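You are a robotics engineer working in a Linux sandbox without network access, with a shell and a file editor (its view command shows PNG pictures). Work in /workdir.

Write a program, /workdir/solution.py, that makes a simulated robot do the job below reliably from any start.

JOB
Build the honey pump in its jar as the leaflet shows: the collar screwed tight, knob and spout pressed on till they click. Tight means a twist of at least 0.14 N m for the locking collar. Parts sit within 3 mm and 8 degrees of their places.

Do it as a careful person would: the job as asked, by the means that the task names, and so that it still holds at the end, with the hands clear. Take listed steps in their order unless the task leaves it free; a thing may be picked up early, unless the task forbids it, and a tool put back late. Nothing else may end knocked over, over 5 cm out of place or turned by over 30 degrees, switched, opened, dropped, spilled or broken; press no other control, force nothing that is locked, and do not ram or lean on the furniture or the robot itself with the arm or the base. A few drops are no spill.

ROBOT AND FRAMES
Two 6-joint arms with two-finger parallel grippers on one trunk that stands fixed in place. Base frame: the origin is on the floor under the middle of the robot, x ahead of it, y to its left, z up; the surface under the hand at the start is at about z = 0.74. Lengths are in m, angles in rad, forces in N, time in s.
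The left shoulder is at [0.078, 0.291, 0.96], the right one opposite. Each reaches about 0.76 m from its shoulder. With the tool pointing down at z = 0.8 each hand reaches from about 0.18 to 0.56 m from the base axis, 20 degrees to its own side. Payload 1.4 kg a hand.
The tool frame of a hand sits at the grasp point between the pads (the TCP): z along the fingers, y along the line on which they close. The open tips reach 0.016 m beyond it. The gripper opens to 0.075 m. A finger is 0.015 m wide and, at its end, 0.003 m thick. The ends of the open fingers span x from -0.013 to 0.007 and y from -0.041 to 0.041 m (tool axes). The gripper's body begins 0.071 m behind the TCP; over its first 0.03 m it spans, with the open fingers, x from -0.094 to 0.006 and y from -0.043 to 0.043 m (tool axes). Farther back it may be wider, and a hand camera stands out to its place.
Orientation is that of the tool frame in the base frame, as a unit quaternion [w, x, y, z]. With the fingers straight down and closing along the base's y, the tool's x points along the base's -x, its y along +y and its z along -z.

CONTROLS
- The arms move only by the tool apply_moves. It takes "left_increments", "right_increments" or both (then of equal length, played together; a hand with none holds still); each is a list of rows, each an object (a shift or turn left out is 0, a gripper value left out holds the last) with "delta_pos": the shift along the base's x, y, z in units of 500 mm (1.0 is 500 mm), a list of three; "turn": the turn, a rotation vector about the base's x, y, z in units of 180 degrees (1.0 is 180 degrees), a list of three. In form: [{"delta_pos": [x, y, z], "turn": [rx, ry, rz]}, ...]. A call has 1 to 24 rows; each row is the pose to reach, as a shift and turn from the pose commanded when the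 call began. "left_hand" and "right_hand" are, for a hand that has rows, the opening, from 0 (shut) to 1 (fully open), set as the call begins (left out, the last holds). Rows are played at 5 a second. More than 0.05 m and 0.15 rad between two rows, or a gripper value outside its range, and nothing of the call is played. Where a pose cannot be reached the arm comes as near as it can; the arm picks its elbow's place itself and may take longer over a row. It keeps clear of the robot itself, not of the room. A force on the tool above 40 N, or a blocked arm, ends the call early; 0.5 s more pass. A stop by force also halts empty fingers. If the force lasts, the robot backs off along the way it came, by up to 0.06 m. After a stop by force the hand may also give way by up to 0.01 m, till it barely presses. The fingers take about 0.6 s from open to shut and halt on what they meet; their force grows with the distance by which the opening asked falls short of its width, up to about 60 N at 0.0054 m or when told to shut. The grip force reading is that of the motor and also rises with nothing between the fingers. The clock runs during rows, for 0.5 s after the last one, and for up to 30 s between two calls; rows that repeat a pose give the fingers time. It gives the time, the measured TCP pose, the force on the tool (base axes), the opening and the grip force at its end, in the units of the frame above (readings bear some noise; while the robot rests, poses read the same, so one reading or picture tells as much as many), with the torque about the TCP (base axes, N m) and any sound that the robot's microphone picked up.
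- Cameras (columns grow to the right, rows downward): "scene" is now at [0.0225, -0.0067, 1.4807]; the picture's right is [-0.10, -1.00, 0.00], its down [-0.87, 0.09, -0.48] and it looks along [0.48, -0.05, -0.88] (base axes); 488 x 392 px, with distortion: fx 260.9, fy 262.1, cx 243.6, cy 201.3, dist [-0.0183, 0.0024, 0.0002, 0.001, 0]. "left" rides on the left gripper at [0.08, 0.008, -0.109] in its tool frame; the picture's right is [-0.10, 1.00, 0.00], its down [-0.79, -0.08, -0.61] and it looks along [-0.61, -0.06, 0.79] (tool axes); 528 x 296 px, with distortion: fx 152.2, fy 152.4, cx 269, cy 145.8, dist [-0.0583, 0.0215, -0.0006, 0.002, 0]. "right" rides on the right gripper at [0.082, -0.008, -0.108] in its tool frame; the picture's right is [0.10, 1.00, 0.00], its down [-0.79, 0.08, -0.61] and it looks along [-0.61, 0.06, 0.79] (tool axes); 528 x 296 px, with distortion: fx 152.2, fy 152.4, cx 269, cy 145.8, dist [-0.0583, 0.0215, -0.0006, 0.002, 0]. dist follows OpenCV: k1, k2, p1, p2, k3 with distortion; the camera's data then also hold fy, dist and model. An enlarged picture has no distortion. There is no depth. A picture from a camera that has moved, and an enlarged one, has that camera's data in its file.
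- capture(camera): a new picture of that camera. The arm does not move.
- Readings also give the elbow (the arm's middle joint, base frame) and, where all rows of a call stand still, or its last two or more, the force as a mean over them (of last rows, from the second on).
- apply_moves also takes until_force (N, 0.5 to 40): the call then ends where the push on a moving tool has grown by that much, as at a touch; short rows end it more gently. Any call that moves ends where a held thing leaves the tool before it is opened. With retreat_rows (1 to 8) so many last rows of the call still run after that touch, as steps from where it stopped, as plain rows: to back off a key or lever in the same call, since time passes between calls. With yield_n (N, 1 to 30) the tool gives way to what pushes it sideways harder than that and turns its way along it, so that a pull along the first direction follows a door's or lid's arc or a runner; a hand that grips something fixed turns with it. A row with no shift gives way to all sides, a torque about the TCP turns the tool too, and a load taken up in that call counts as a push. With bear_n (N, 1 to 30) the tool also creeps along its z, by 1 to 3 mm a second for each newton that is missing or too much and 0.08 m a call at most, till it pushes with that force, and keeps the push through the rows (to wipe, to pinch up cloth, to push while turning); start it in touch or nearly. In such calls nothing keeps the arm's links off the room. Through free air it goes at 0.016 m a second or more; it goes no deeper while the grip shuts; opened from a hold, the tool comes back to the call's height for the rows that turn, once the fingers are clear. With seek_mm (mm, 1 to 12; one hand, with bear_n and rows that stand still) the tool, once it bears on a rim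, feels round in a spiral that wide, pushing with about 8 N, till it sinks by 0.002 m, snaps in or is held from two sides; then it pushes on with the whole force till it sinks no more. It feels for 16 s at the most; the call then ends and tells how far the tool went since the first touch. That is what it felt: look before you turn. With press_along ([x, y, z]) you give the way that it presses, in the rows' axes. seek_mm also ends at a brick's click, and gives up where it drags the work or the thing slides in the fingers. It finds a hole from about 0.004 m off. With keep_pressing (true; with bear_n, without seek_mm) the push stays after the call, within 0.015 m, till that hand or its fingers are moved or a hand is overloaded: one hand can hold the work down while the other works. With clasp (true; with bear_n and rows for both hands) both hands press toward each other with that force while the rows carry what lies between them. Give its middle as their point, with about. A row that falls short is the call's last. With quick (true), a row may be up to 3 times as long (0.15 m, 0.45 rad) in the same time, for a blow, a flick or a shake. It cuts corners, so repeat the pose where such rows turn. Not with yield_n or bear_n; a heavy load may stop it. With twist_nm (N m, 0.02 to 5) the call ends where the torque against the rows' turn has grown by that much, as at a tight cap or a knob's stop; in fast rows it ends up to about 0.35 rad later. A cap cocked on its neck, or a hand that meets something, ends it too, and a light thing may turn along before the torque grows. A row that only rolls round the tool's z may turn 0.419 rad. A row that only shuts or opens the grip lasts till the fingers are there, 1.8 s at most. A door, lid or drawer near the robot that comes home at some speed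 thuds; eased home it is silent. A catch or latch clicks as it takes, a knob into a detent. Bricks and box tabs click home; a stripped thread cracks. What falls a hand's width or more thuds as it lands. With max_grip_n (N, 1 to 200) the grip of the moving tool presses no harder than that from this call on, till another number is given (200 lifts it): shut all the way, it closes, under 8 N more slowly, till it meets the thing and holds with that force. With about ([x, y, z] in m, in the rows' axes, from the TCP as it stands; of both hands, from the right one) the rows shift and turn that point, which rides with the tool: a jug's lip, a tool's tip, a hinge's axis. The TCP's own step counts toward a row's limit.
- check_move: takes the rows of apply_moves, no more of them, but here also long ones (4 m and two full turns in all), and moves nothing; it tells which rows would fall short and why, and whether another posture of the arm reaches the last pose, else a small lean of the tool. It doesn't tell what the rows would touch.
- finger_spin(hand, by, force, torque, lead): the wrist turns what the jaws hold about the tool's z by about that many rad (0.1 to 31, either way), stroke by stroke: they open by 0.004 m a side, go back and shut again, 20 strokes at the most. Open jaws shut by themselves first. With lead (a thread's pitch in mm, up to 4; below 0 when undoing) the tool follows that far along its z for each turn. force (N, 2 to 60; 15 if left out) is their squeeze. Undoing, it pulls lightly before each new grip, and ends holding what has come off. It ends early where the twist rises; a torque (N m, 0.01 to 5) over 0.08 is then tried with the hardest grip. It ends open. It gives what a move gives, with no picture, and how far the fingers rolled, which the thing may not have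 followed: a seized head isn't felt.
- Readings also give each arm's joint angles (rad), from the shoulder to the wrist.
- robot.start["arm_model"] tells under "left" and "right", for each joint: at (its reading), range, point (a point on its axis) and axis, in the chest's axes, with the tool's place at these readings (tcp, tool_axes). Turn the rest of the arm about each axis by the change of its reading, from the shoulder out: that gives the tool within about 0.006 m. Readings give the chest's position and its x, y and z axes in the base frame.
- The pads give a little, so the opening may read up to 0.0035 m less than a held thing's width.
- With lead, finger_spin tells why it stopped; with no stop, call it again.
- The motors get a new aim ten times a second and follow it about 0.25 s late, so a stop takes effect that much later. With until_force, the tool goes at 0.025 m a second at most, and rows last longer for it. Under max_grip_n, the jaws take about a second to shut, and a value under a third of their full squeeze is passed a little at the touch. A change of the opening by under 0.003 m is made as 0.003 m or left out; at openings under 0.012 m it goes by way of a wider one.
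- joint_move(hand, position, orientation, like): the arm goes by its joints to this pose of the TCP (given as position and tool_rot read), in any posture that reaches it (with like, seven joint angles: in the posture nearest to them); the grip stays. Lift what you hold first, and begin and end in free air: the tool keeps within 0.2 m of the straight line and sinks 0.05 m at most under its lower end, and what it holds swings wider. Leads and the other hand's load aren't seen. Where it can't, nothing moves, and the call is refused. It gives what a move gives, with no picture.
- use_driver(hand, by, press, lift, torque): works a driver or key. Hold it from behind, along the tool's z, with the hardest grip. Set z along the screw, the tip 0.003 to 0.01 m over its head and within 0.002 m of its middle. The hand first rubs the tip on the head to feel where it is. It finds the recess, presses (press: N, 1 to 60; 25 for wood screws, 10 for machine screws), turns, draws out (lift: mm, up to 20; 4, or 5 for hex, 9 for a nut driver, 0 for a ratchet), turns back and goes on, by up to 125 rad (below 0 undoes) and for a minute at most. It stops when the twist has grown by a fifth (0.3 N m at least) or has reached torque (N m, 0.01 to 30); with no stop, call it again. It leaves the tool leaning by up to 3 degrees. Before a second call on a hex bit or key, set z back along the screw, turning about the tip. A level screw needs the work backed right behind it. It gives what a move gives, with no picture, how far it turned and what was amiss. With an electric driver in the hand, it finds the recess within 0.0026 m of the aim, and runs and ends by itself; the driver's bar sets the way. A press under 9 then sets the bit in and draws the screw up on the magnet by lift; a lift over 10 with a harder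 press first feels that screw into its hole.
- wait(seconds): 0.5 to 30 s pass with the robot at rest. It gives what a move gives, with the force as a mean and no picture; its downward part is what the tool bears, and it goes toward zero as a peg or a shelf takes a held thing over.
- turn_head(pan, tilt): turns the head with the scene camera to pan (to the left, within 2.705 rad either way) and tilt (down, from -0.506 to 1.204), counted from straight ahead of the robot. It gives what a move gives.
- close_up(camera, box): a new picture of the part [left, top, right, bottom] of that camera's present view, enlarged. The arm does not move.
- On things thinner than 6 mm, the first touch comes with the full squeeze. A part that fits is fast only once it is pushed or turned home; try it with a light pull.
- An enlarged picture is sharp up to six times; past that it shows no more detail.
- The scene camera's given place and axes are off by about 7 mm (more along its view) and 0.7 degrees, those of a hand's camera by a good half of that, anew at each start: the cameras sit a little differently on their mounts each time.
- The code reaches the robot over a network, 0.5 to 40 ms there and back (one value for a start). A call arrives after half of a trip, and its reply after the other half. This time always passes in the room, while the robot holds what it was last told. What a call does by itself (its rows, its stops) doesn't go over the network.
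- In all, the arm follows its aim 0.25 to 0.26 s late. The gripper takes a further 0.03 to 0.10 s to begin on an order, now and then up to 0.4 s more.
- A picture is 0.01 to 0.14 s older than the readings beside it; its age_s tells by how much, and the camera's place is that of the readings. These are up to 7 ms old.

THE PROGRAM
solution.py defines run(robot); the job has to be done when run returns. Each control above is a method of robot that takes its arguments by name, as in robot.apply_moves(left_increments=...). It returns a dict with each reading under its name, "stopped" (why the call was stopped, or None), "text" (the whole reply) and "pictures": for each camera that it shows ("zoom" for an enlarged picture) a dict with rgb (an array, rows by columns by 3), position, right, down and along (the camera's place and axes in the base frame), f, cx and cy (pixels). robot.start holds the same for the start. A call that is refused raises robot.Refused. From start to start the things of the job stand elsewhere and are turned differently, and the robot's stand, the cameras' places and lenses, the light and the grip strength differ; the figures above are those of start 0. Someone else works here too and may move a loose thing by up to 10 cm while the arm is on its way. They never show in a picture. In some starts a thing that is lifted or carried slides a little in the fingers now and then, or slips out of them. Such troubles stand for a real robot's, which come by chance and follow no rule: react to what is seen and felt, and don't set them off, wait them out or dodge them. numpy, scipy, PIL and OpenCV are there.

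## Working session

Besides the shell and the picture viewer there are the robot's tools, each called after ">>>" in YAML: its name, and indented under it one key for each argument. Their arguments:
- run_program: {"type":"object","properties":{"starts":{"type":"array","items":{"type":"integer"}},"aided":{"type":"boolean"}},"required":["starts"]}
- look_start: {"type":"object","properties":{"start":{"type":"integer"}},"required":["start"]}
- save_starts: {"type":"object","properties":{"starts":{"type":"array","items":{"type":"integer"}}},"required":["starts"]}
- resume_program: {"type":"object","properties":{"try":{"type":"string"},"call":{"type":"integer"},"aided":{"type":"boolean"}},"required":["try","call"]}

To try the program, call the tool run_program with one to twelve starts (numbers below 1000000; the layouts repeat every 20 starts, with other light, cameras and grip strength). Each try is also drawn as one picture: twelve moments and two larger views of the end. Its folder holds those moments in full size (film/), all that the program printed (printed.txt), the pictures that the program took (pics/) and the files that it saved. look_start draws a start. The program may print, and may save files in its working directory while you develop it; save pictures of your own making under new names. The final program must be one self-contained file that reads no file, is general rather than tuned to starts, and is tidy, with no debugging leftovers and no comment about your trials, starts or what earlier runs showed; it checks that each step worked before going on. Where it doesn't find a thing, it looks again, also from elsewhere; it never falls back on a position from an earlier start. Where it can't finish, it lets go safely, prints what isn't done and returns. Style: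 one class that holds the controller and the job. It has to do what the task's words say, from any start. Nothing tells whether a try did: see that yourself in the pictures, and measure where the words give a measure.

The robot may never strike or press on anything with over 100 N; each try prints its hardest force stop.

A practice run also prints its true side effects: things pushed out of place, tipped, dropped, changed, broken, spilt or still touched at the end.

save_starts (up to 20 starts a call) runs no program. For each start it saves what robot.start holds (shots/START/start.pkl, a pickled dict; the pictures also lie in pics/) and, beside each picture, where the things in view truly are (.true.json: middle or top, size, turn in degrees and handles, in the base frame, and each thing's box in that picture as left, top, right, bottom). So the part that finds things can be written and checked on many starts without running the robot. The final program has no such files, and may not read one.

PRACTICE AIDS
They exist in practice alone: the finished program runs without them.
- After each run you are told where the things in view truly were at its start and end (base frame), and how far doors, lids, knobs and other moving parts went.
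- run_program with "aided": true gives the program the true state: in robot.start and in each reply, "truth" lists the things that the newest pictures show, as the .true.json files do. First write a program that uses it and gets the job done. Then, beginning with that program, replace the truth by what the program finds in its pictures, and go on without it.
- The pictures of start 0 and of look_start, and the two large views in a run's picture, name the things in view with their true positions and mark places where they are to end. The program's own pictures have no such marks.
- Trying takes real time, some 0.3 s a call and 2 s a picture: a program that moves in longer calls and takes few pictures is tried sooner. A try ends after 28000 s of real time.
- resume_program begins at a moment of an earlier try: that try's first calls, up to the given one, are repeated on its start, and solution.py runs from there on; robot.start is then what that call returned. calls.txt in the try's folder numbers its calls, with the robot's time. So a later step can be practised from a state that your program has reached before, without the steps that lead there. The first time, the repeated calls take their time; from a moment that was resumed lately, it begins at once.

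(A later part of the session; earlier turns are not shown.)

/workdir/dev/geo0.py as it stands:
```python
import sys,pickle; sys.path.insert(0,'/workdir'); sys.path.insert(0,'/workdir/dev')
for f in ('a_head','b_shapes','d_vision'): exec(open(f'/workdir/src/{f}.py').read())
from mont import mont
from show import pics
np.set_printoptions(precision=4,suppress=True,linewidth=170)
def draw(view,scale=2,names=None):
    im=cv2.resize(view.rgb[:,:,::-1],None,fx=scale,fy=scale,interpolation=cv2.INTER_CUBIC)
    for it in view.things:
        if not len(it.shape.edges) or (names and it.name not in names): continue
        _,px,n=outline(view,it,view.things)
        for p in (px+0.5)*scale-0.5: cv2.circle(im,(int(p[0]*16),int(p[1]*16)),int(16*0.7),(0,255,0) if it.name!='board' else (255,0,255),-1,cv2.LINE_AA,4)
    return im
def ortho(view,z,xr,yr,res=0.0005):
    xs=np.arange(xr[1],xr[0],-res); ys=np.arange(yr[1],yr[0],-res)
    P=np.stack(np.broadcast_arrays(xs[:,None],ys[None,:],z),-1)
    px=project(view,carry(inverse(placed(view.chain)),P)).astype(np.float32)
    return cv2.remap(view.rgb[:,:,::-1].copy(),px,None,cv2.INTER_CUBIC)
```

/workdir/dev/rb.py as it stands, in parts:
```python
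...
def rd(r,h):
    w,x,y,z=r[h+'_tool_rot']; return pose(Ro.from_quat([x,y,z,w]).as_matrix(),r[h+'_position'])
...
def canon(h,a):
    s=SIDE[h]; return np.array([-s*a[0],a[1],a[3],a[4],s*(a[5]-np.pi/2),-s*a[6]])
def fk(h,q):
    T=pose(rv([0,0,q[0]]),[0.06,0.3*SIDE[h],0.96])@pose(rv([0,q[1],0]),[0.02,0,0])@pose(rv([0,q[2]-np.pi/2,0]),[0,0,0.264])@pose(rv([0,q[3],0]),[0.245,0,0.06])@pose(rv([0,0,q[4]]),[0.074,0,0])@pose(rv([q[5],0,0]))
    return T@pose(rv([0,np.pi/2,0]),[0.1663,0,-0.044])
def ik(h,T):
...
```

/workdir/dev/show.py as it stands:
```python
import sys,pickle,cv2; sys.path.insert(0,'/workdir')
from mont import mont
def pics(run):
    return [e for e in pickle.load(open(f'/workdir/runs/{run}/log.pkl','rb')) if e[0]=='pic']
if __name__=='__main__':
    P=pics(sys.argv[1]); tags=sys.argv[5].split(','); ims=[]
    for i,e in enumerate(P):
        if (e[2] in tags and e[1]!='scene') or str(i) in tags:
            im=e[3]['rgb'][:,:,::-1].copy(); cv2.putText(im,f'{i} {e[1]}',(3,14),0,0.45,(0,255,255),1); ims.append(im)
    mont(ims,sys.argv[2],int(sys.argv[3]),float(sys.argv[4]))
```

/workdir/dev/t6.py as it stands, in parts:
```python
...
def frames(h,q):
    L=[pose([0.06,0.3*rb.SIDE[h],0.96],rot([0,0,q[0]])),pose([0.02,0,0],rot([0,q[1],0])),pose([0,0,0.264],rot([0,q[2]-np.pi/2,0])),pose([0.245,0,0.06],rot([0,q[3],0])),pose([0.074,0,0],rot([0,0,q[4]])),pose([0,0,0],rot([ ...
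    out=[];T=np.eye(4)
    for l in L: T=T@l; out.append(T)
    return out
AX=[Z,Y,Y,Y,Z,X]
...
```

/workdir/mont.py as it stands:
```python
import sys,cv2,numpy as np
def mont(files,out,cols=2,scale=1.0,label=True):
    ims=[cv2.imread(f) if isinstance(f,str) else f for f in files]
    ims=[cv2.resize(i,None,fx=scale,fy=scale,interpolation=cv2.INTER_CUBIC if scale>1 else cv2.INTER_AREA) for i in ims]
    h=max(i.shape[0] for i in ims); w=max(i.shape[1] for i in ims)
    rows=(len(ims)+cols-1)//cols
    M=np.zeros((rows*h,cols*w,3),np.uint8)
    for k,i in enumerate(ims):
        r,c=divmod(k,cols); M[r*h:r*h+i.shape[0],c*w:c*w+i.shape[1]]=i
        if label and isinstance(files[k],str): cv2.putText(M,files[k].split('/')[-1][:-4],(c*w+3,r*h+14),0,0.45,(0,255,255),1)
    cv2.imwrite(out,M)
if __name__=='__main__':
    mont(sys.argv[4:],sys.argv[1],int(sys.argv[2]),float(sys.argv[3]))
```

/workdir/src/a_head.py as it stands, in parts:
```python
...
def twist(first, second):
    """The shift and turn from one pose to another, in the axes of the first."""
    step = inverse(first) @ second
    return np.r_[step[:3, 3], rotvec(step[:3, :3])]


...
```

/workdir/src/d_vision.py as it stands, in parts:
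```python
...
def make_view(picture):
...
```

```bash
cd /workdir && cat > /tmp/v.py <<'E'
__name__='x'
exec(open('/workdir/dev/t6.py').read())
L=pickle.load(open(f'/workdir/runs/011_start1/log.pkl','rb'))
G=[e for e in L if e[0]=='go'][-28:]
print(G[20][2]['text'])
for e in G:
    r=e[2]; q=rb.canon('left',r['left_joint angles']); qc=rb.ik('left',e[1]['left']); F=frames('left',q); p=np.array(r['left_position'])
    J=np.array([np.r_[np.cross(f[:3,:3]@a,p-f[:3,3]),f[:3,:3]@a] for f,a in zip(F,AX)])
    print(((qc-q)*1000).round(),(-J@np.r_[r['left_wrist_force'],r['left_ft_torque']]).round(2), (twist(rb.fk('left',q),rb.rd(r,'left'))*1000).round(1))
print(L[0][1]['arm_model']['left'])
E
python3 /tmp/v.py
```

```text
time_s: 90.9
left_position: [0.617, 0.0933, 0.7738]
left_tool_rot: [0.29, 0.165, 0.941, -0.051]
left_wrist_force: [-7.7, 2.7, 14.1]
left_mean force: [-9.19, 3.33, 13.97]
left_ft_torque: [0.01, 0.09, 0.03]
left_width: 0.0
left_grasp_force: 38.8
left_joint angles: [0.356, 1.108, 0.0, 1.026, 0.41, 1.574, 0.007]
left_elbow: [0.3, 0.2111, 1.0779]
right_position: [0.2524, -0.4972, 1.0183]
right_tool_rot: [0.003, 0.003, 1.0, 0.004]
right_wrist_force: [-1.3, 0.1, -0.5]
right_mean force: [-0.23, 0.21, -0.46]
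right_ft_torque: [0.01, -0.02, -0.03]
right_width: 0.0747
right_grasp_force: 0.0
right_joint angles: [-0.7, 0.145, 0.0, 1.515, 1.48, 1.562, -0.695]
right_elbow: [0.1051, -0.3381, 1.2211]
left joints allow a turn about the tool's z of: [2.094, -2.094]
chest position: [-0.0002, -0.0, 0.96]
chest axes: [[1.0, 0.0, 0.0004], [0.0, 1.0, 0.0], [-0.0004, 0.0, 1.0]]
head pan, tilt: [-0.093, 1.004]
[  5.  18.   8. -17.  -0.   2.] [-0.03  0.04 -0.02 -0.07  0.02  0.01] [ 0.4  0.5  0.4 -0.6  2.2  0.1]
[  5.  16.   9. -14.  -0.   2.] [-0.33  0.18  0.2   0.12 -0.07 -0.04] [ 0.1  0.2 -0.3 -1.3  0.4  0.3]
[  5.  17.   5. -17.  -0.   2.] [0.1  0.22 0.14 0.04 0.02 0.01] [-0.6  0.4 -0.1 -0.6 -1.8  0.1]
[  5.  13.  11. -19.  -0.   2.] [0.22 0.32 0.2  0.05 0.05 0.01] [-0.3  0.4 -0.1 -0.8  0.  -1.9]
[  5.  17.   8. -16.  -0.   2.] [-0.19 -0.    0.07  0.07 -0.05 -0.04] [-0.5  0.7 -0.1 -1.8 -0.7 -1.6]
[  5.  17.   8. -14.  -0.   2.] [-0.2  -0.09 -0.06 -0.01 -0.06  0.03] [-0.5  0.7 -0.3 -2.1 -2.6 -1.5]
[  5.  18.  10. -16.  -0.   2.] [0.04 0.12 0.17 0.11 0.   0.02] [ 0.4  0.6  0.5 -1.8  1.3 -1.6]
[  5.  16.  11. -17.  -0.   2.] [-0.03  0.77  0.34  0.02  0.   -0.  ] [-0.6  0.8 -0.2 -1.8 -1.7 -1.6]
[  5.  20.  14. -15.  -0.   2.] [-0.07  1.18  0.63  0.16 -0.05 -0.03] [-0.   0.7 -0.5 -1.2 -0.1 -1.3]
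[ 3. 26. 15. -8. -0.  2.] [0.74 1.93 1.17 0.41 0.22 0.02] [ 0.1  0.3  0.4  0.8 -1.2 -1.2]
[ 3. 31. 15.  0. -0.  2.] [0.27 1.18 0.63 0.2  0.1  0.04] [ 0.2  0.5  0.  -0.8  1.2 -0. ]
[ 3. 35. 17.  7. -0.  2.] [-0.06  1.92  0.96  0.24  0.04  0.01] [-0.2  0.5 -0.3 -1.7 -0.6 -1. ]
[ 1. 39. 19. 16. -0.  2.] [0.26 2.53 1.49 0.52 0.12 0.09] [ 0.5 -0.1 -0.  -1.5 -0.3 -0.4]
[ 1. 35. 21. 22. -0.  2.] [ 0.08  3.3   1.97  0.6   0.03 -0.01] [ 0.3  0.3  0.1 -1.8  0.8 -0.3]
[ 1. 42. 20. 15. -0.  2.] [-0.23  3.05  1.71  0.42 -0.08  0.03] [ 0.1  0.5  0.  -1.8  0.8 -0.3]
[ 1. 50. 21.  6. -0.  2.] [ 0.24  3.22  1.3  -0.03  0.08  0.02] [ 0.3  0.3  0.1 -1.8  0.8 -0.3]
[ 1. 57. 22. -3. -0.  2.] [ 0.01  3.71  1.19 -0.33  0.04  0.06] [-0.5  0.3 -0.4  0.1 -1.6 -0.9]
[ -1.  65.  24. -12.  -0.   2.] [ 0.51  4.84  1.51 -0.5   0.17  0.08] [ 0.7 -0.3  0.8  0.6  0.3 -1.1]
[  1.  71.  24. -18.  -0.   2.] [ 0.42  5.52  2.22 -0.09  0.12  0.06] [ 0.2  0.4 -0.3 -1.8  0.8 -0.3]
[  1.  80.  22. -26.  -0.   2.] [ 0.75  5.32  1.65 -0.56  0.22  0.09] [-0.4  0.4 -0.2 -1.8 -1.2 -0.3]
[  1.  86.  30. -42.  -0.   2.] [ 0.06  6.49  2.2  -0.52  0.02  0.04] [ 0.4  0.2  0.4 -1.5 -0.3 -0.4]
[  1.  68.  32. -27.  -0.   2.] [-0.8   4.71  1.66 -0.31 -0.22 -0.04] [-0.   0.2 -0.1 -1.5 -1.3 -0.4]
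[  1.  53.  32. -12.  -0.   2.] [ 0.4   4.75  1.93 -0.03  0.15  0.07] [-0.6  0.1 -0.1 -1.5 -2.3 -0.4]
[ 1. 36. 32.  5. -0.  2.] [0.07 4.08 2.11 0.41 0.05 0.03] [-0.1  0.1 -0.2 -1.5 -1.3 -0.4]
[ 1. 23. 29. 23. -0.  2.] [0.52 2.9  1.75 0.53 0.17 0.06] [ 0.4  0.3 -0.  -1.5  0.7 -0.4]
[ 3. 10. 25. 40. -0.  2.] [0.26 1.76 1.63 0.89 0.07 0.04] [ 0.6  0.8  0.3 -2.   0.8 -0.2]
[ 3. -4. 19. 58. -0.  2.] [ 0.05  1.62  1.51  0.83  0.   -0.04] [-0.1  0.8 -0.1 -2.  -1.2 -0.2]
[ -4. -21. -12.  13.   7. -10.] [-0.05 -0.4  -0.3  -0.09 -0.03  0.  ] [-0.2 -0.2  0.3 -1.8 -1.6 -1.6]
{'at': [-0.54, 0.08657, 0.0, 1.68564, 1.36973, 1.58616, -0.53704], 'range': [[-2.58309, 3.01942], [-1.53589, 2.05949], [0.0, 0.0], [0.03491, 3.05433], [-1.53589, 1.53589], [0.03491, 3.10669], [-2.05949, 2.05949]], 'point': [[0.06, 0.3, -0.0409], [0.0772, 0.3103, 0.0], [0.0772, 0.3103, 0.0], [0.0967, 0.322, 0.263], [0.3129, 0.4516, 0.2728], [0.3468, 0.4719, 0.1988], [0.3126, 0.4521, 0.1635]], 'axis': [[0.0, 0.0, -1.0], [-0.5142, 0.8577, 0.0], [0.0, 0.0, 0.0], [-0.5142, 0.8577, 0.0], [-0.5142, 0.8577, 0.0], [0.8577, 0.5142, -0.0003], [0.0081, -0.0129, 0.9999]], 'slides': [False, False, False, False, False, False, False], 'tcp': [0.2675, 0.4536, 0.0329], 'tool_axes': [[-1.0, -0.0031, 0.0081], [-0.003, 0.9999, 0.013], [-0.0081, 0.0129, -0.9999]]}
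```

```bash
cd /workdir && ls /tmp/*.pkl; python3 - <<'E'
exec(open('/workdir/dev/geo0.py').read())
V,shots,N,S,D=pickle.load(open('/tmp/t3.pkl','rb'))
for m in D: print(m,{k:round(float(x),2) for k,x in D[m].items()})
import json,glob
rel={}
for s in range(20):
    T={}
    for f in glob.glob(f'/workdir/shots/*/pics/*.true.json'):
        if int(f.split('/')[3])%20!=s: continue
        for t in json.load(open(f))['things']: T.setdefault(t['name'].split()[-1],t)
    J=np.array(T['jar']['centre'])
    print(s,J[:2],' '.join(f"{k[:3]}({(T[k]['centre'][0]-J[0])*1000:.0f},{(T[k]['centre'][1]-J[1])*1000:.0f}{',t%d'%T[k]['tilt'] if T[k]['tilt'] else ''})" for k in('body','spring','plunger','lid','collar','ring','knob','spout') if k in T))
    if s==1: print([ (k,T[k].get('centre'),T[k].get('size')) for k in T])
E
```

```text
/tmp/t2.pkl
/tmp/t3.pkl
board {'rr': 0.17, 'cx': -49.72, 'cy': 205.29, 'cr': 16.72, 'ci': 12.36, 'ch': 13.76, 'sx': -80.32, 'sy': -215.78, 'sr': 13.76, 'si': 8.89, 'sh': 16.44, 'px0': -134.5, 'px1': -123.02, 'py0': -223.58, 'py1': -207.95, 'ph': 46.83, 'gx': -49.79, 'gy': 124.94, 'gr': 6.7, 'gh': 13.71, 'tr': 7.32, 'th': 6.99, 'bo': 6.25, 'bh': 16.31}
jar {'hx': 46.05, 'hy': 72.56, 'r': 5.51, 'z': 90.32, 't': 0.01, 'lz0': 35.23, 'lz1': 68.45, 'ly': 49.94, 'vr': 1.41, 'vx': 45.51, 'vy': 74.82}
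body {'y1': 20.21, 'y2': -26.07, 'r1': 15.78, 'r2': 12.26, 'h2': 103.71, 'fr': 19.21, 'f0': 85.41, 'f1': 85.41, 'b1': 11.87, 'b2': 9.07, 'ph': 7.62, 'rt': 15.84, 'c1': 14.0, 'c2': 10.5}
plunger {'r': 11.25, 'h': 12.98, 'rr': 4.85, 'tr': 3.71, 'c': 1.65}
lid {'t': 3.66, 'y1': 20.16, 'y2': -25.94, 'r1': 16.9, 'r2': 13.35, 'x0': 33.53, 'x1': 43.01, 'hy': 24.36, 'hr': -0.02}
collar {'r': 21.15, 'rt': 21.07, 'hole': 5.61}
ring {'r': 11.83, 'rt': 0.31, 'ci': 5.53, 'bi': 5.46, 'cd': 1.11}
knob {'r': 19.02, 'h': 10.03, 'a': 19.5, 'b': 13.61, 'rb': 0.01}
spring {'r': 11.0, 'w': 0.02, 'n': 7.21, 'e': 1.5}
spout {'pr': 8.35, 'pe': 7.11, 'pl': 16.03, 'hr': 12.46, 'hh': 13.44, 'r': 5.32, 'h': 35.75, 'bend': 11.62, 'x1': 65.83, 'z1': 35.58, 'x2': 78.45, 'z2': 18.33}
0 [ 0.465 -0.035] bod(100,119) spr(-67,285) plu(-6,182) lid(65,-225) col(-39,-284,t27) rin(-149,-84) kno(108,-34) spo(-184,38,t81)
1 [ 0.565 -0.085] bod(104,168) spr(-88,138) plu(-69,282) lid(-18,-227) col(-115,-246) rin(-184,-220) kno(-180,45,t41) spo(-173,-125,t105)
[('body', [0.669, 0.083, 0.81], [0.082, 0.038, 0.112]), ('ball', [0.44, 0.12, 0.768], [0.016, 0.016, 0.016]), ('spring', [0.477, 0.053, 0.781], [0.022, 0.021, 0.055]), ('plunger', [0.496, 0.197, 0.782], [0.023, 0.023, 0.085]), ('lid', [0.547, -0.312, 0.768], [0.15, 0.096, 0.028]), ('ring', [0.381, -0.305, 0.745], [0.024, 0.023, 0.011]), ('collar', [0.45, -0.331, 0.767], [0.043, 0.043, 0.026]), ('knob', [0.385, -0.04, 0.761], [0.038, 0.038, 0.024]), ('spout', [0.392, -0.21, 0.766], [0.025, 0.099, 0.06]), ('jar', [0.565, -0.085, 0.799], [0.15, 0.096, 0.09]), ('board', [0.535, -0.085, 0.77], [0.54, 0.28, 0.06])]
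2 [0.565 0.015] bod(-6,206) spr(140,194,t90) plu(-162,250) lid(74,-213) col(140,-22) rin(-41,-231) kno(-180,18,t39) spo(-94,-9,t105)
3 [ 0.415 -0.085] bod(6,182) spr(123,213) plu(36,264) lid(77,-215) col(-187,-175,t24) rin(-79,3) kno(-48,-256) spo(-177,-271,t105)
4 [ 0.515 -0.135] bod(180,258,t90) spr(-88,182) plu(35,103) lid(35,-175) col(126,-111,t25) rin(-190,-24) kno(-144,38) spo(-77,-210,t105)
5 [0.565 0.065] bod(53,158) spr(126,168) plu(-98,168) lid(35,-175) col(-179,-271,t23) rin(-95,-287) kno(-158,66) spo(-90,-171,t105)
6 [ 0.515 -0.085] bod(98,185) spr(-90,242) plu(23,239) lid(47,-225) rin(-92,-130) kno(-139,63) spo(-174,-160,t113)
7 [ 0.465 -0.035] bod(84,268) spr(-78,106) plu(128,97) lid(73,-234) col(-181,-76,t32) rin(-152,-144) kno(109,-38) spo(-174,8,t74)
8 [ 0.465 -0.135] bod(12,212) spr(-151,160) plu(-56,289) lid(74,-214) col(-203,-167,t90) kno(123,-11,t32) spo(-148,-252,t91)
9 [ 0.515 -0.185] bod(-105,269) spr(105,105) plu(-84,179) lid(49,-195) col(-159,-145) rin(-90,49) kno(130,-48) spo(-169,-264,t112)
10 [ 0.515 -0.135] bod(8,233) spr(-73,258) plu(72,148) lid(121,-95,t14) col(-187,-135,t25) rin(-35,-164) kno(30,-128) spo(-119,-254,t105)
11 [ 0.465 -0.135] bod(79,249) spr(-182,106) plu(-3,133) lid(35,-175) col(-86,-282,t31) rin(-189,-67) kno(-185,1,t29) spo(-74,20,t105)
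12 [ 0.515 -0.035] bod(99,241) spr(15,213) plu(-28,237) lid(70,-165) col(-187,-92,t25) rin(-98,-290) kno(-18,-254) spo(-191,-222,t111)
13 [ 0.515 -0.185] bod(181,304,t90) spr(-17,135) plu(-94,242) lid(70,-189) col(-64,-153) rin(-32,-279,t49) kno(-186,57,t27) spo(-187,-22,t112)
14 [0.565 0.065] bod(82,264) spr(-151,242) plu(8,118) lid(77,-175) col(-51,-286,t26) rin(-185,90) kno(-127,-317,t180) spo(-183,-123,t70)
15 [0.565 0.015] bod(54,169) spr(-6,258) plu(-181,285) lid(93,-216) col(-186,1,t26) rin(-179,79,t50) kno(-71,-160) spo(-130,-249,t101)
16 [ 0.515 -0.135] bod(98,265) spr(154,108,t90) plu(77,204) lid(40,-201) col(-166,-37) rin(-124,-286,t90) kno(-81,-114) spo(-165,-197,t72)
17 [ 0.615 -0.085] bod(20,219) spr(-108,173) plu(-184,243) lid(65,-205) col(100,-58) rin(-113,-151) kno(-143,49) spo(-205,-108,t78)
18 [ 0.515 -0.085] bod(134,122,t15) spr(-70,103) plu(35,250) lid(35,-175) col(-124,-106) rin(-69,-283) kno(123,-148,t31) spo(-96,-160,t105)
19 [0.465 0.015] bod(20,153) spr(21,257) plu(-36,265) lid(108,-197) col(-20,-189) rin(-199,83,t180) kno(-179,-269,t38) spo(-146,15,t78)
```

```bash
cd /workdir && ls pics shots/0/pics; python3 mont.py /tmp/a.png 4 1.0 shots/2/pics/*scene.png shots/43/pics/*scene.png shots/46/pics/*scene.png shots/55/pics/*scene.png shots/57/pics/*scene.png shots/4/pics/*scene.png shots/17/pics/*scene.png shots/14/pics/*scene.png
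```

```text
pics:

shots/0/pics:
000_left.json
000_left.png
000_left.true.json
000_right.json
000_right.png
000_right.true.json
000_scene.json
000_scene.png
000_scene.true.json
```

View /tmp/a.png

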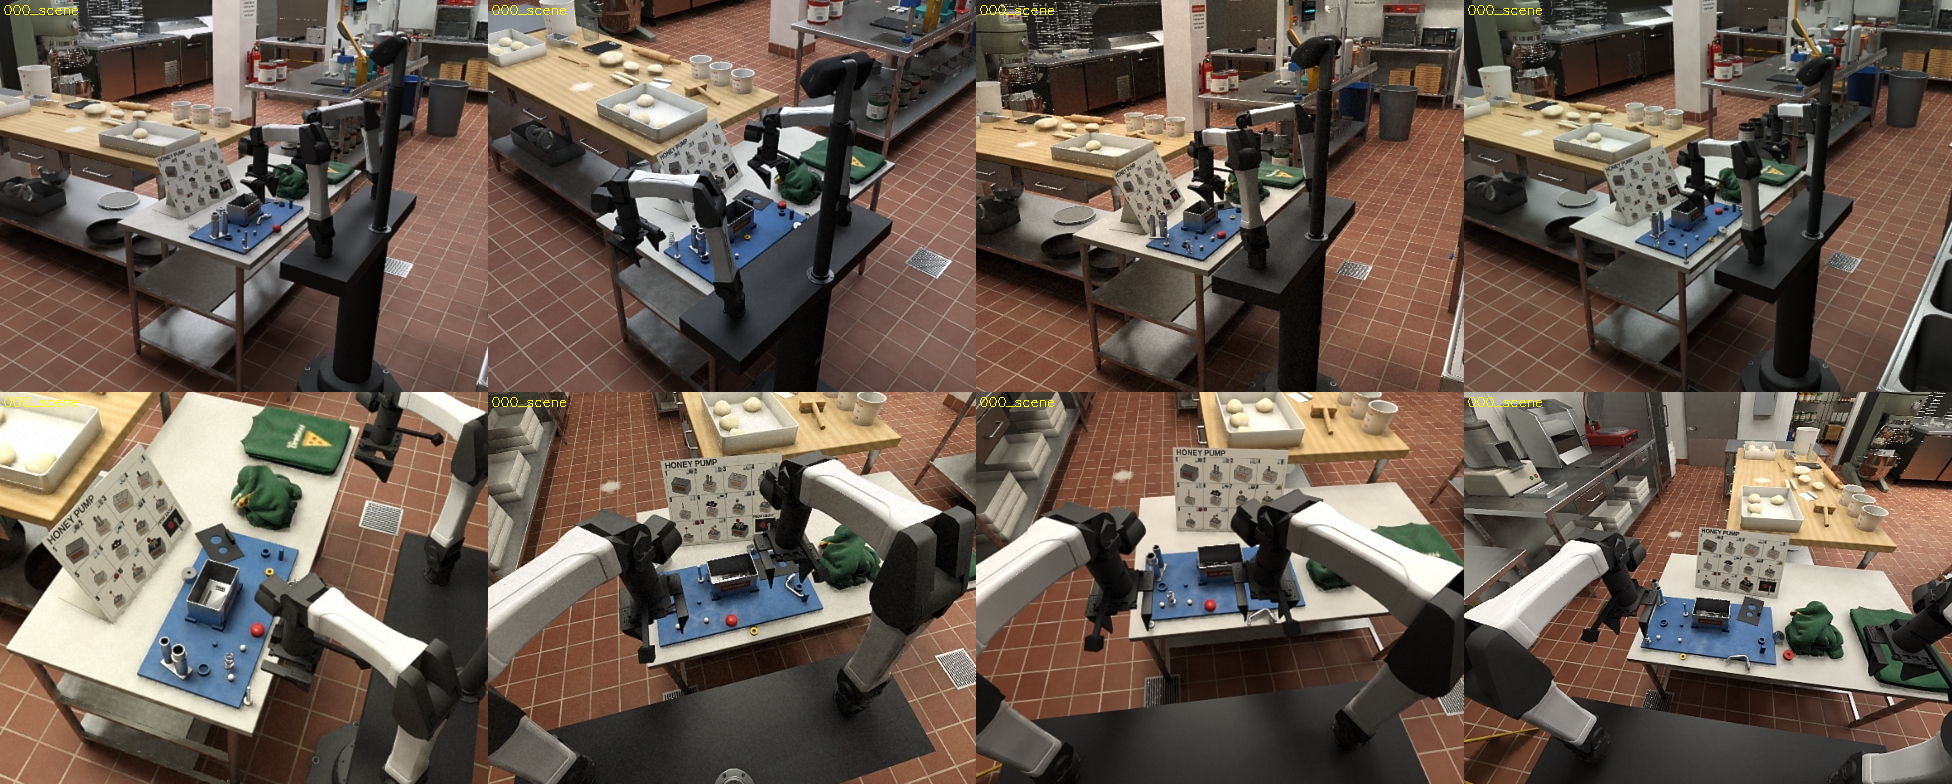

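```bash
cd /workdir && mkdir -p old && cp -r src old/src0 && sed -i 's#/workdir/src/#/workdir/old/src0/#' dev/geo0.py && cat > src/a_head.py <<'E'
"""Builds the honey pump in its jar, step by step as the leaflet shows.

All places are held in the kit's frame: its origin is on the board under the middle of the jar,
x points away from the robot and z up. Cameras and parts are placed in it by fitting the outlines
of their models to the edges in the pictures.
"""
import itertools
from types import SimpleNamespace as Record

import cv2
import numpy as np
from scipy.spatial import ConvexHull
from scipy.spatial.transform import Rotation

MM = 0.001
DEG = np.pi / 180
X, Y, Z = np.eye(3)


# ---------------------------------------------------------------- rigid motions
# These take single vectors and poses (4 x 4) as well as stacks of them.

def rot(vectors):
    vectors = np.array(vectors, float)
    return Rotation.from_rotvec(vectors.reshape(-1, 3)).as_matrix().reshape(vectors.shape + (3,))


def rotvec(matrices):
    return Rotation.from_matrix(matrices.reshape(-1, 3, 3)).as_rotvec().reshape(matrices.shape[:-1])


def pose(position=(0, 0, 0), rotation=np.eye(3)):
    frame = np.zeros(np.broadcast_shapes(np.shape(position)[:-1], rotation.shape[:-2]) + (4, 4))
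    frame[..., :3, :3], frame[..., :3, 3], frame[..., 3, 3] = rotation, position, 1
    return frame


def spin(axis, angles):
    return pose(rotation=rot(np.multiply.outer(angles, axis)))


def inverse(frame):
    back = frame[..., :3, :3].swapaxes(-1, -2)
    return pose(-(back @ frame[..., :3, 3:])[..., 0], back)


def carry(frame, points):
    points = np.asarray(points, float)
    shift = frame[..., :3, 3] if points.ndim == 1 else frame[..., None, :3, 3]
    return points @ frame[..., :3, :3].swapaxes(-1, -2) + shift


def twist(first, second):
    """The shift and turn from one pose to another, in the axes of the first."""
    step = inverse(first) @ second
    return np.concatenate([step[..., :3, 3], rotvec(step[..., :3, :3])], -1)


def twisted(frame, step):
    return frame @ pose(step[..., :3], rot(step[..., 3:]))


def length(vectors):
    return np.linalg.norm(vectors, axis=-1)


def unit(vectors):
    return np.asarray(vectors, float) / (length(vectors)[..., None] + 1e-12)


def angle_between(first, second):
    return np.arccos(np.clip((unit(first) * unit(second)).sum(-1), -1, 1))


def swing(first, second):
    """The shortest rotation that takes one direction to another."""
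    axis = np.cross(first, np.add(second, (1e-8, 0.7e-8, 0.4e-8)))
    return rot(unit(1e6 * axis) * angle_between(first, second)[..., None])


def grid(*ranges):
    return np.array(list(itertools.product(*ranges)), float)


def steps(low, high, step):
    return np.arange(low, high + step / 2, step)


def thinned(count, most):
    return np.unique(np.linspace(0, count - 1, min(count, most)).astype(int))
E
cat > src/b_shapes.py <<'E'


# ---------------------------------------------------------------- shapes
# A shape has edges, for finding it in pictures, and convex solids, for what it hides
# and touches. An edge sample is a point, a tangent and the radius that rounds it.
# The makers below take millimetres.

def edge(points, radius=0.0, step=2.0):
    points = np.asarray(points, float)
    run = np.r_[0, np.cumsum(length(np.diff(points, axis=0)))]
    marks = np.linspace(0, run[-1], 2 * max(2, round(run[-1] / step)) + 1)
    places = np.transpose([np.interp(marks, run, column) for column in points.T])
    middles = places[1::2] * MM
    return np.c_[middles, unit(np.diff(places[::2], axis=0)), np.full(len(middles), radius * MM)]


def hoop(radius, height, centre=(0, 0), count=72):
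    turn = np.linspace(0, 2 * np.pi, count + 1)
    return np.c_[centre[0] + radius * np.cos(turn), centre[1] + radius * np.sin(turn),
                 np.full(count + 1, height)]


def circle(radius, height, centre=(0, 0), rounding=0.0):
    return edge(hoop(radius, height, centre), rounding, min(radius / 4, 2.0))


def oblong(half_x, half_y, radius, height):
    signs = (1, 1), (-1, 1), (-1, -1), (1, -1)
    arcs = [hoop(radius, height, np.multiply(sign, (half_x - radius, half_y - radius)), 16)[4 * k:4 * k + 5]
            for k, sign in enumerate(signs)]
    return np.vstack(arcs + [arcs[0][:1]])


def faces(points):
    planes = ConvexHull(np.asarray(points, float) * MM).equations
    return planes[np.unique(planes.round(5) + 0.0, axis=0, return_index=True)[1]]


def solid(points, *holes):
    corners = np.asarray(points, float) * MM
    middle = (corners.min(0) + corners.max(0)) / 2
    return Record(planes=faces(points), holes=[faces(hole) for hole in holes], middle=middle,
                  reach=length(corners - middle).max(), corners=corners)


def drum(profile, centre=(0, 0)):
    return np.vstack([hoop(radius, height, centre, 16)[1:] for radius, height in profile])


def shape(*pieces):
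    edges = [piece for piece in pieces if isinstance(piece, np.ndarray)]
    solids = [piece for piece in pieces if hasattr(piece, "planes")]
    for piece in pieces:
        if hasattr(piece, "solids"):
            edges.append(piece.edges)
            solids += piece.solids
    return Record(edges=np.vstack(edges + [np.zeros((0, 7))]), solids=solids)


def cylinder(radius, low, high, centre=(0, 0), bore=0.0, rims=(0, 1)):
    """An upright cylinder or tube; rims tells which of its two ends show as circles."""
    mouths = [circle(bore, (low, high)[end], centre) for end in rims if bore]
    holes = [drum([(bore, low - 1), (bore, high + 1)], centre)] if bore else []
    return shape(edge([(*centre, low), (*centre, high)], radius), *mouths,
                 *[circle(radius, (low, high)[end], centre) for end in rims],
                 solid(drum([(radius, low), (radius, high)], centre), *holes))


def box(xs, ys, zs, step=3.0, holes=(), foot=True):
    corners = grid(xs, ys, zs)
    pairs = [(a, b) for a, b in itertools.combinations(corners, 2)
             if np.sum(a != b) == 1 and (foot or max(a[2], b[2]) > zs[0])]
    return shape(*[edge(pair, 0, step) for pair in pairs], solid(corners, *holes))


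def pipe(path, radius):
    path = np.asarray(path, float)
    rods = [a + drum([(radius, 0), (radius, length(b - a))]) @ swing(Z, b - a).T for a, b in zip(path, path[1:])]
    return shape(edge(path, radius), *map(solid, rods))


def sphere(radius):
    profile = [(radius * np.cos(turn), radius * np.sin(turn)) for turn in np.linspace(-1.4, 1.4, 6)]
    return shape(circle(0.01, 0, rounding=radius), solid(drum(profile)))


def beads(points, radius):
    """Small balls (middle and radius) that stand for a moving thing when its way is checked."""
    return np.c_[points, np.full(len(points), radius)] * MM


def corners(form):
    return np.vstack([piece.corners for piece in form.solids])
E
cat > /tmp/v.py <<'E'
exec(open('/workdir/dev/geo0.py').read())
ims=[]
for s in (0,4,17):
    r=pickle.load(open(f'shots/{s}/start.pkl','rb')); v=make_view(r['pictures']['scene'])
    im=ortho(v,0.893,(-.1,.3),(-.5,.5),.002)
    for x in np.arange(-.1,.3,.05): cv2.line(im,(0,int((.3-x)/.002)),(20,int((.3-x)/.002)),(0,255,255),1)
    ims.append(im)
mont(ims,'/tmp/a.png',1,2)
E
python3 /tmp/v.py
```

```text
(no output)
```

View /tmp/a.png

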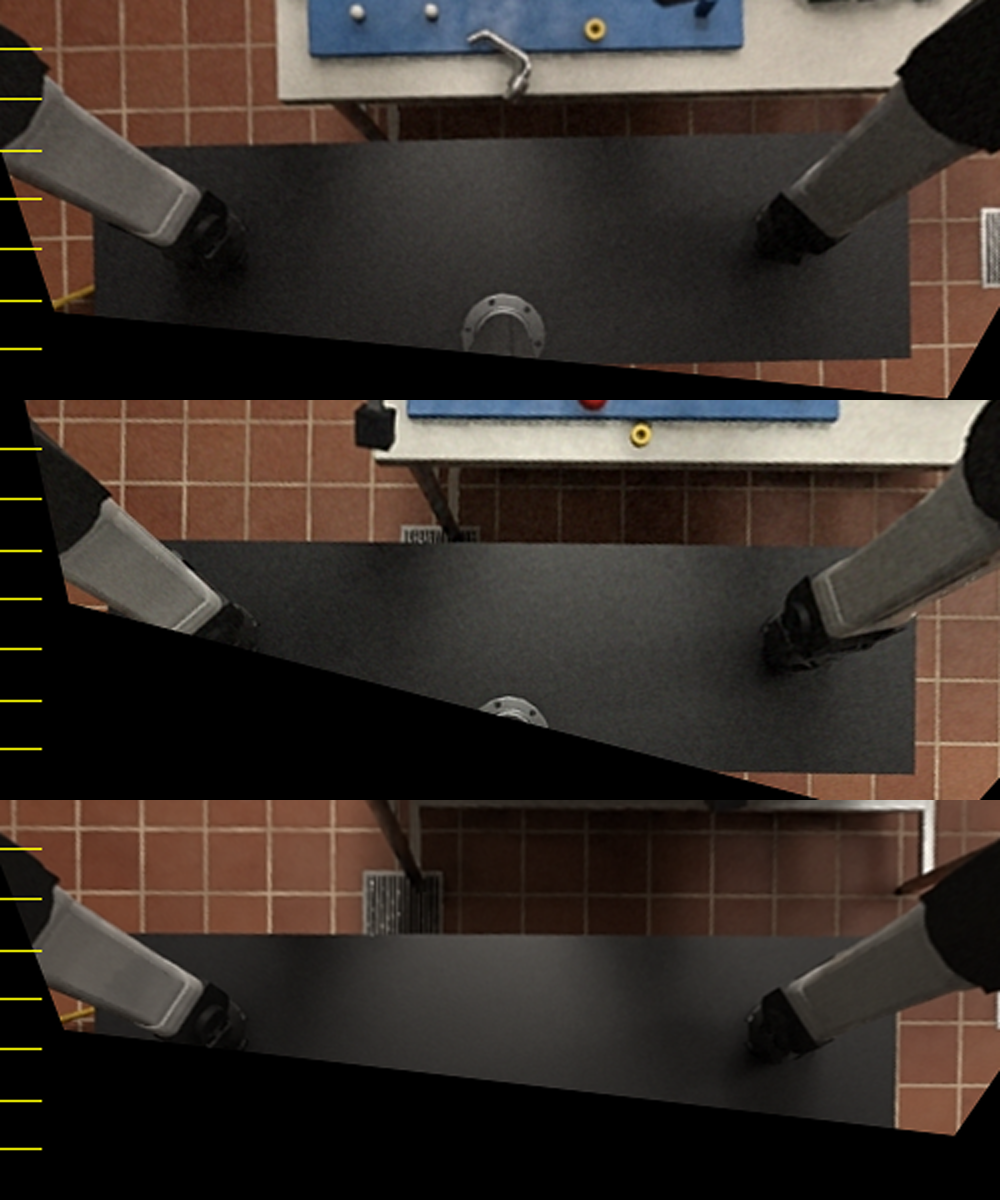

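```bash
cd /workdir && python3 dev/t7.py; python3 - <<'E'
import json,glob
for f in glob.glob('/workdir/shots/[0-9]/pics/*.true.json')[:12]:
    for t in json.load(open(f))['things']:
        if t['name'].split()[-1] not in('body','spring','plunger','lid','collar','ring','knob','spout','ball','jar','board'): print(f[15:18],t)
E
```

```text
left base [0.8  0.76 0.4  0.18 0.19 0.18]
left base_c [0.6  0.7  0.36 0.15 0.17 0.16]
left base_cg [0.6  0.71 0.36 0.15 0.17 0.16]
left base_cgd [0.53 0.49 0.35 0.14 0.15 0.06]
[[-0.37  1.33  0.29  1.43  0.04 -0.03]
 [-0.    0.01 -0.04  0.38  0.18  0.  ]
 [-0.    0.15  0.03  0.19  0.13  0.  ]
 [-0.15 -0.02  0.07  0.01 -0.05 -0.06]]
[[ 8.25  2.66  1.74  0.08 -1.4  -0.04]
 [ 4.6  -1.46 -3.39 -0.29 -0.3   0.01]]
left all [0.45 0.38 0.34 0.12 0.14 0.04]
right base [0.64 0.55 0.64 0.19 0.23 0.11]
right base_c [0.49 0.54 0.49 0.13 0.13 0.1 ]
right base_cg [0.46 0.52 0.49 0.13 0.11 0.1 ]
right base_cgd [0.35 0.42 0.48 0.13 0.11 0.04]
[[ 0.24  0.03  0.22 -0.04 -0.83  2.2 ]
 [-0.    0.04 -0.02  0.4   0.86 -0.  ]
 [-0.    0.    0.02  0.19  0.08  0.  ]
 [-0.1  -0.03  0.07  0.04 -0.04 -0.07]]
[[-0.5  -1.51 -0.5   0.11 -0.89  0.03]
 [ 1.65  1.44  1.02  0.05 -0.19  0.11]]
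right all [0.32 0.4  0.42 0.12 0.11 0.04]
3/p {'name': 'green staff t-shirt', 'centre': [0.4, -0.505, 0.784], 'corners': [[0.483, -0.602, 0.742], [0.492, -0.442, 0.786], [0.299, -0.44, 0.746], [0.312, -0.614, 0.749]], 'top_z': 0.882, 'own_corners': [[0.304, -0.523, 0.742], [0.415, -0.489, 0.741], [0.306, -0.603, 0.749], [0.324, -0.443, 0.741]], 'lies_open': 0.12, 'neck': [0.506, -0.535, 0.746], 'box': [307, 139, 371, 203]}
3/p {'name': 'green staff t-shirt', 'centre': [0.4, -0.505, 0.784], 'corners': [[0.483, -0.602, 0.742], [0.492, -0.442, 0.786], [0.299, -0.44, 0.746], [0.312, -0.614, 0.749]], 'top_z': 0.882, 'own_corners': [[0.304, -0.523, 0.742], [0.415, -0.489, 0.741], [0.306, -0.603, 0.749], [0.324, -0.443, 0.741]], 'lies_open': 0.12, 'neck': [0.506, -0.535, 0.746], 'box': [59, 67, 177, 169]}
3/p {'name': 'green staff t-shirt', 'centre': [0.4, -0.505, 0.784], 'corners': [[0.483, -0.602, 0.742], [0.492, -0.442, 0.786], [0.299, -0.44, 0.746], [0.312, -0.614, 0.749]], 'top_z': 0.882, 'own_corners': [[0.304, -0.523, 0.742], [0.415, -0.489, 0.741], [0.306, -0.603, 0.749], [0.324, -0.443, 0.741]], 'lies_open': 0.12, 'neck': [0.506, -0.535, 0.746], 'box': [-58, 79, 25, 158]}
```

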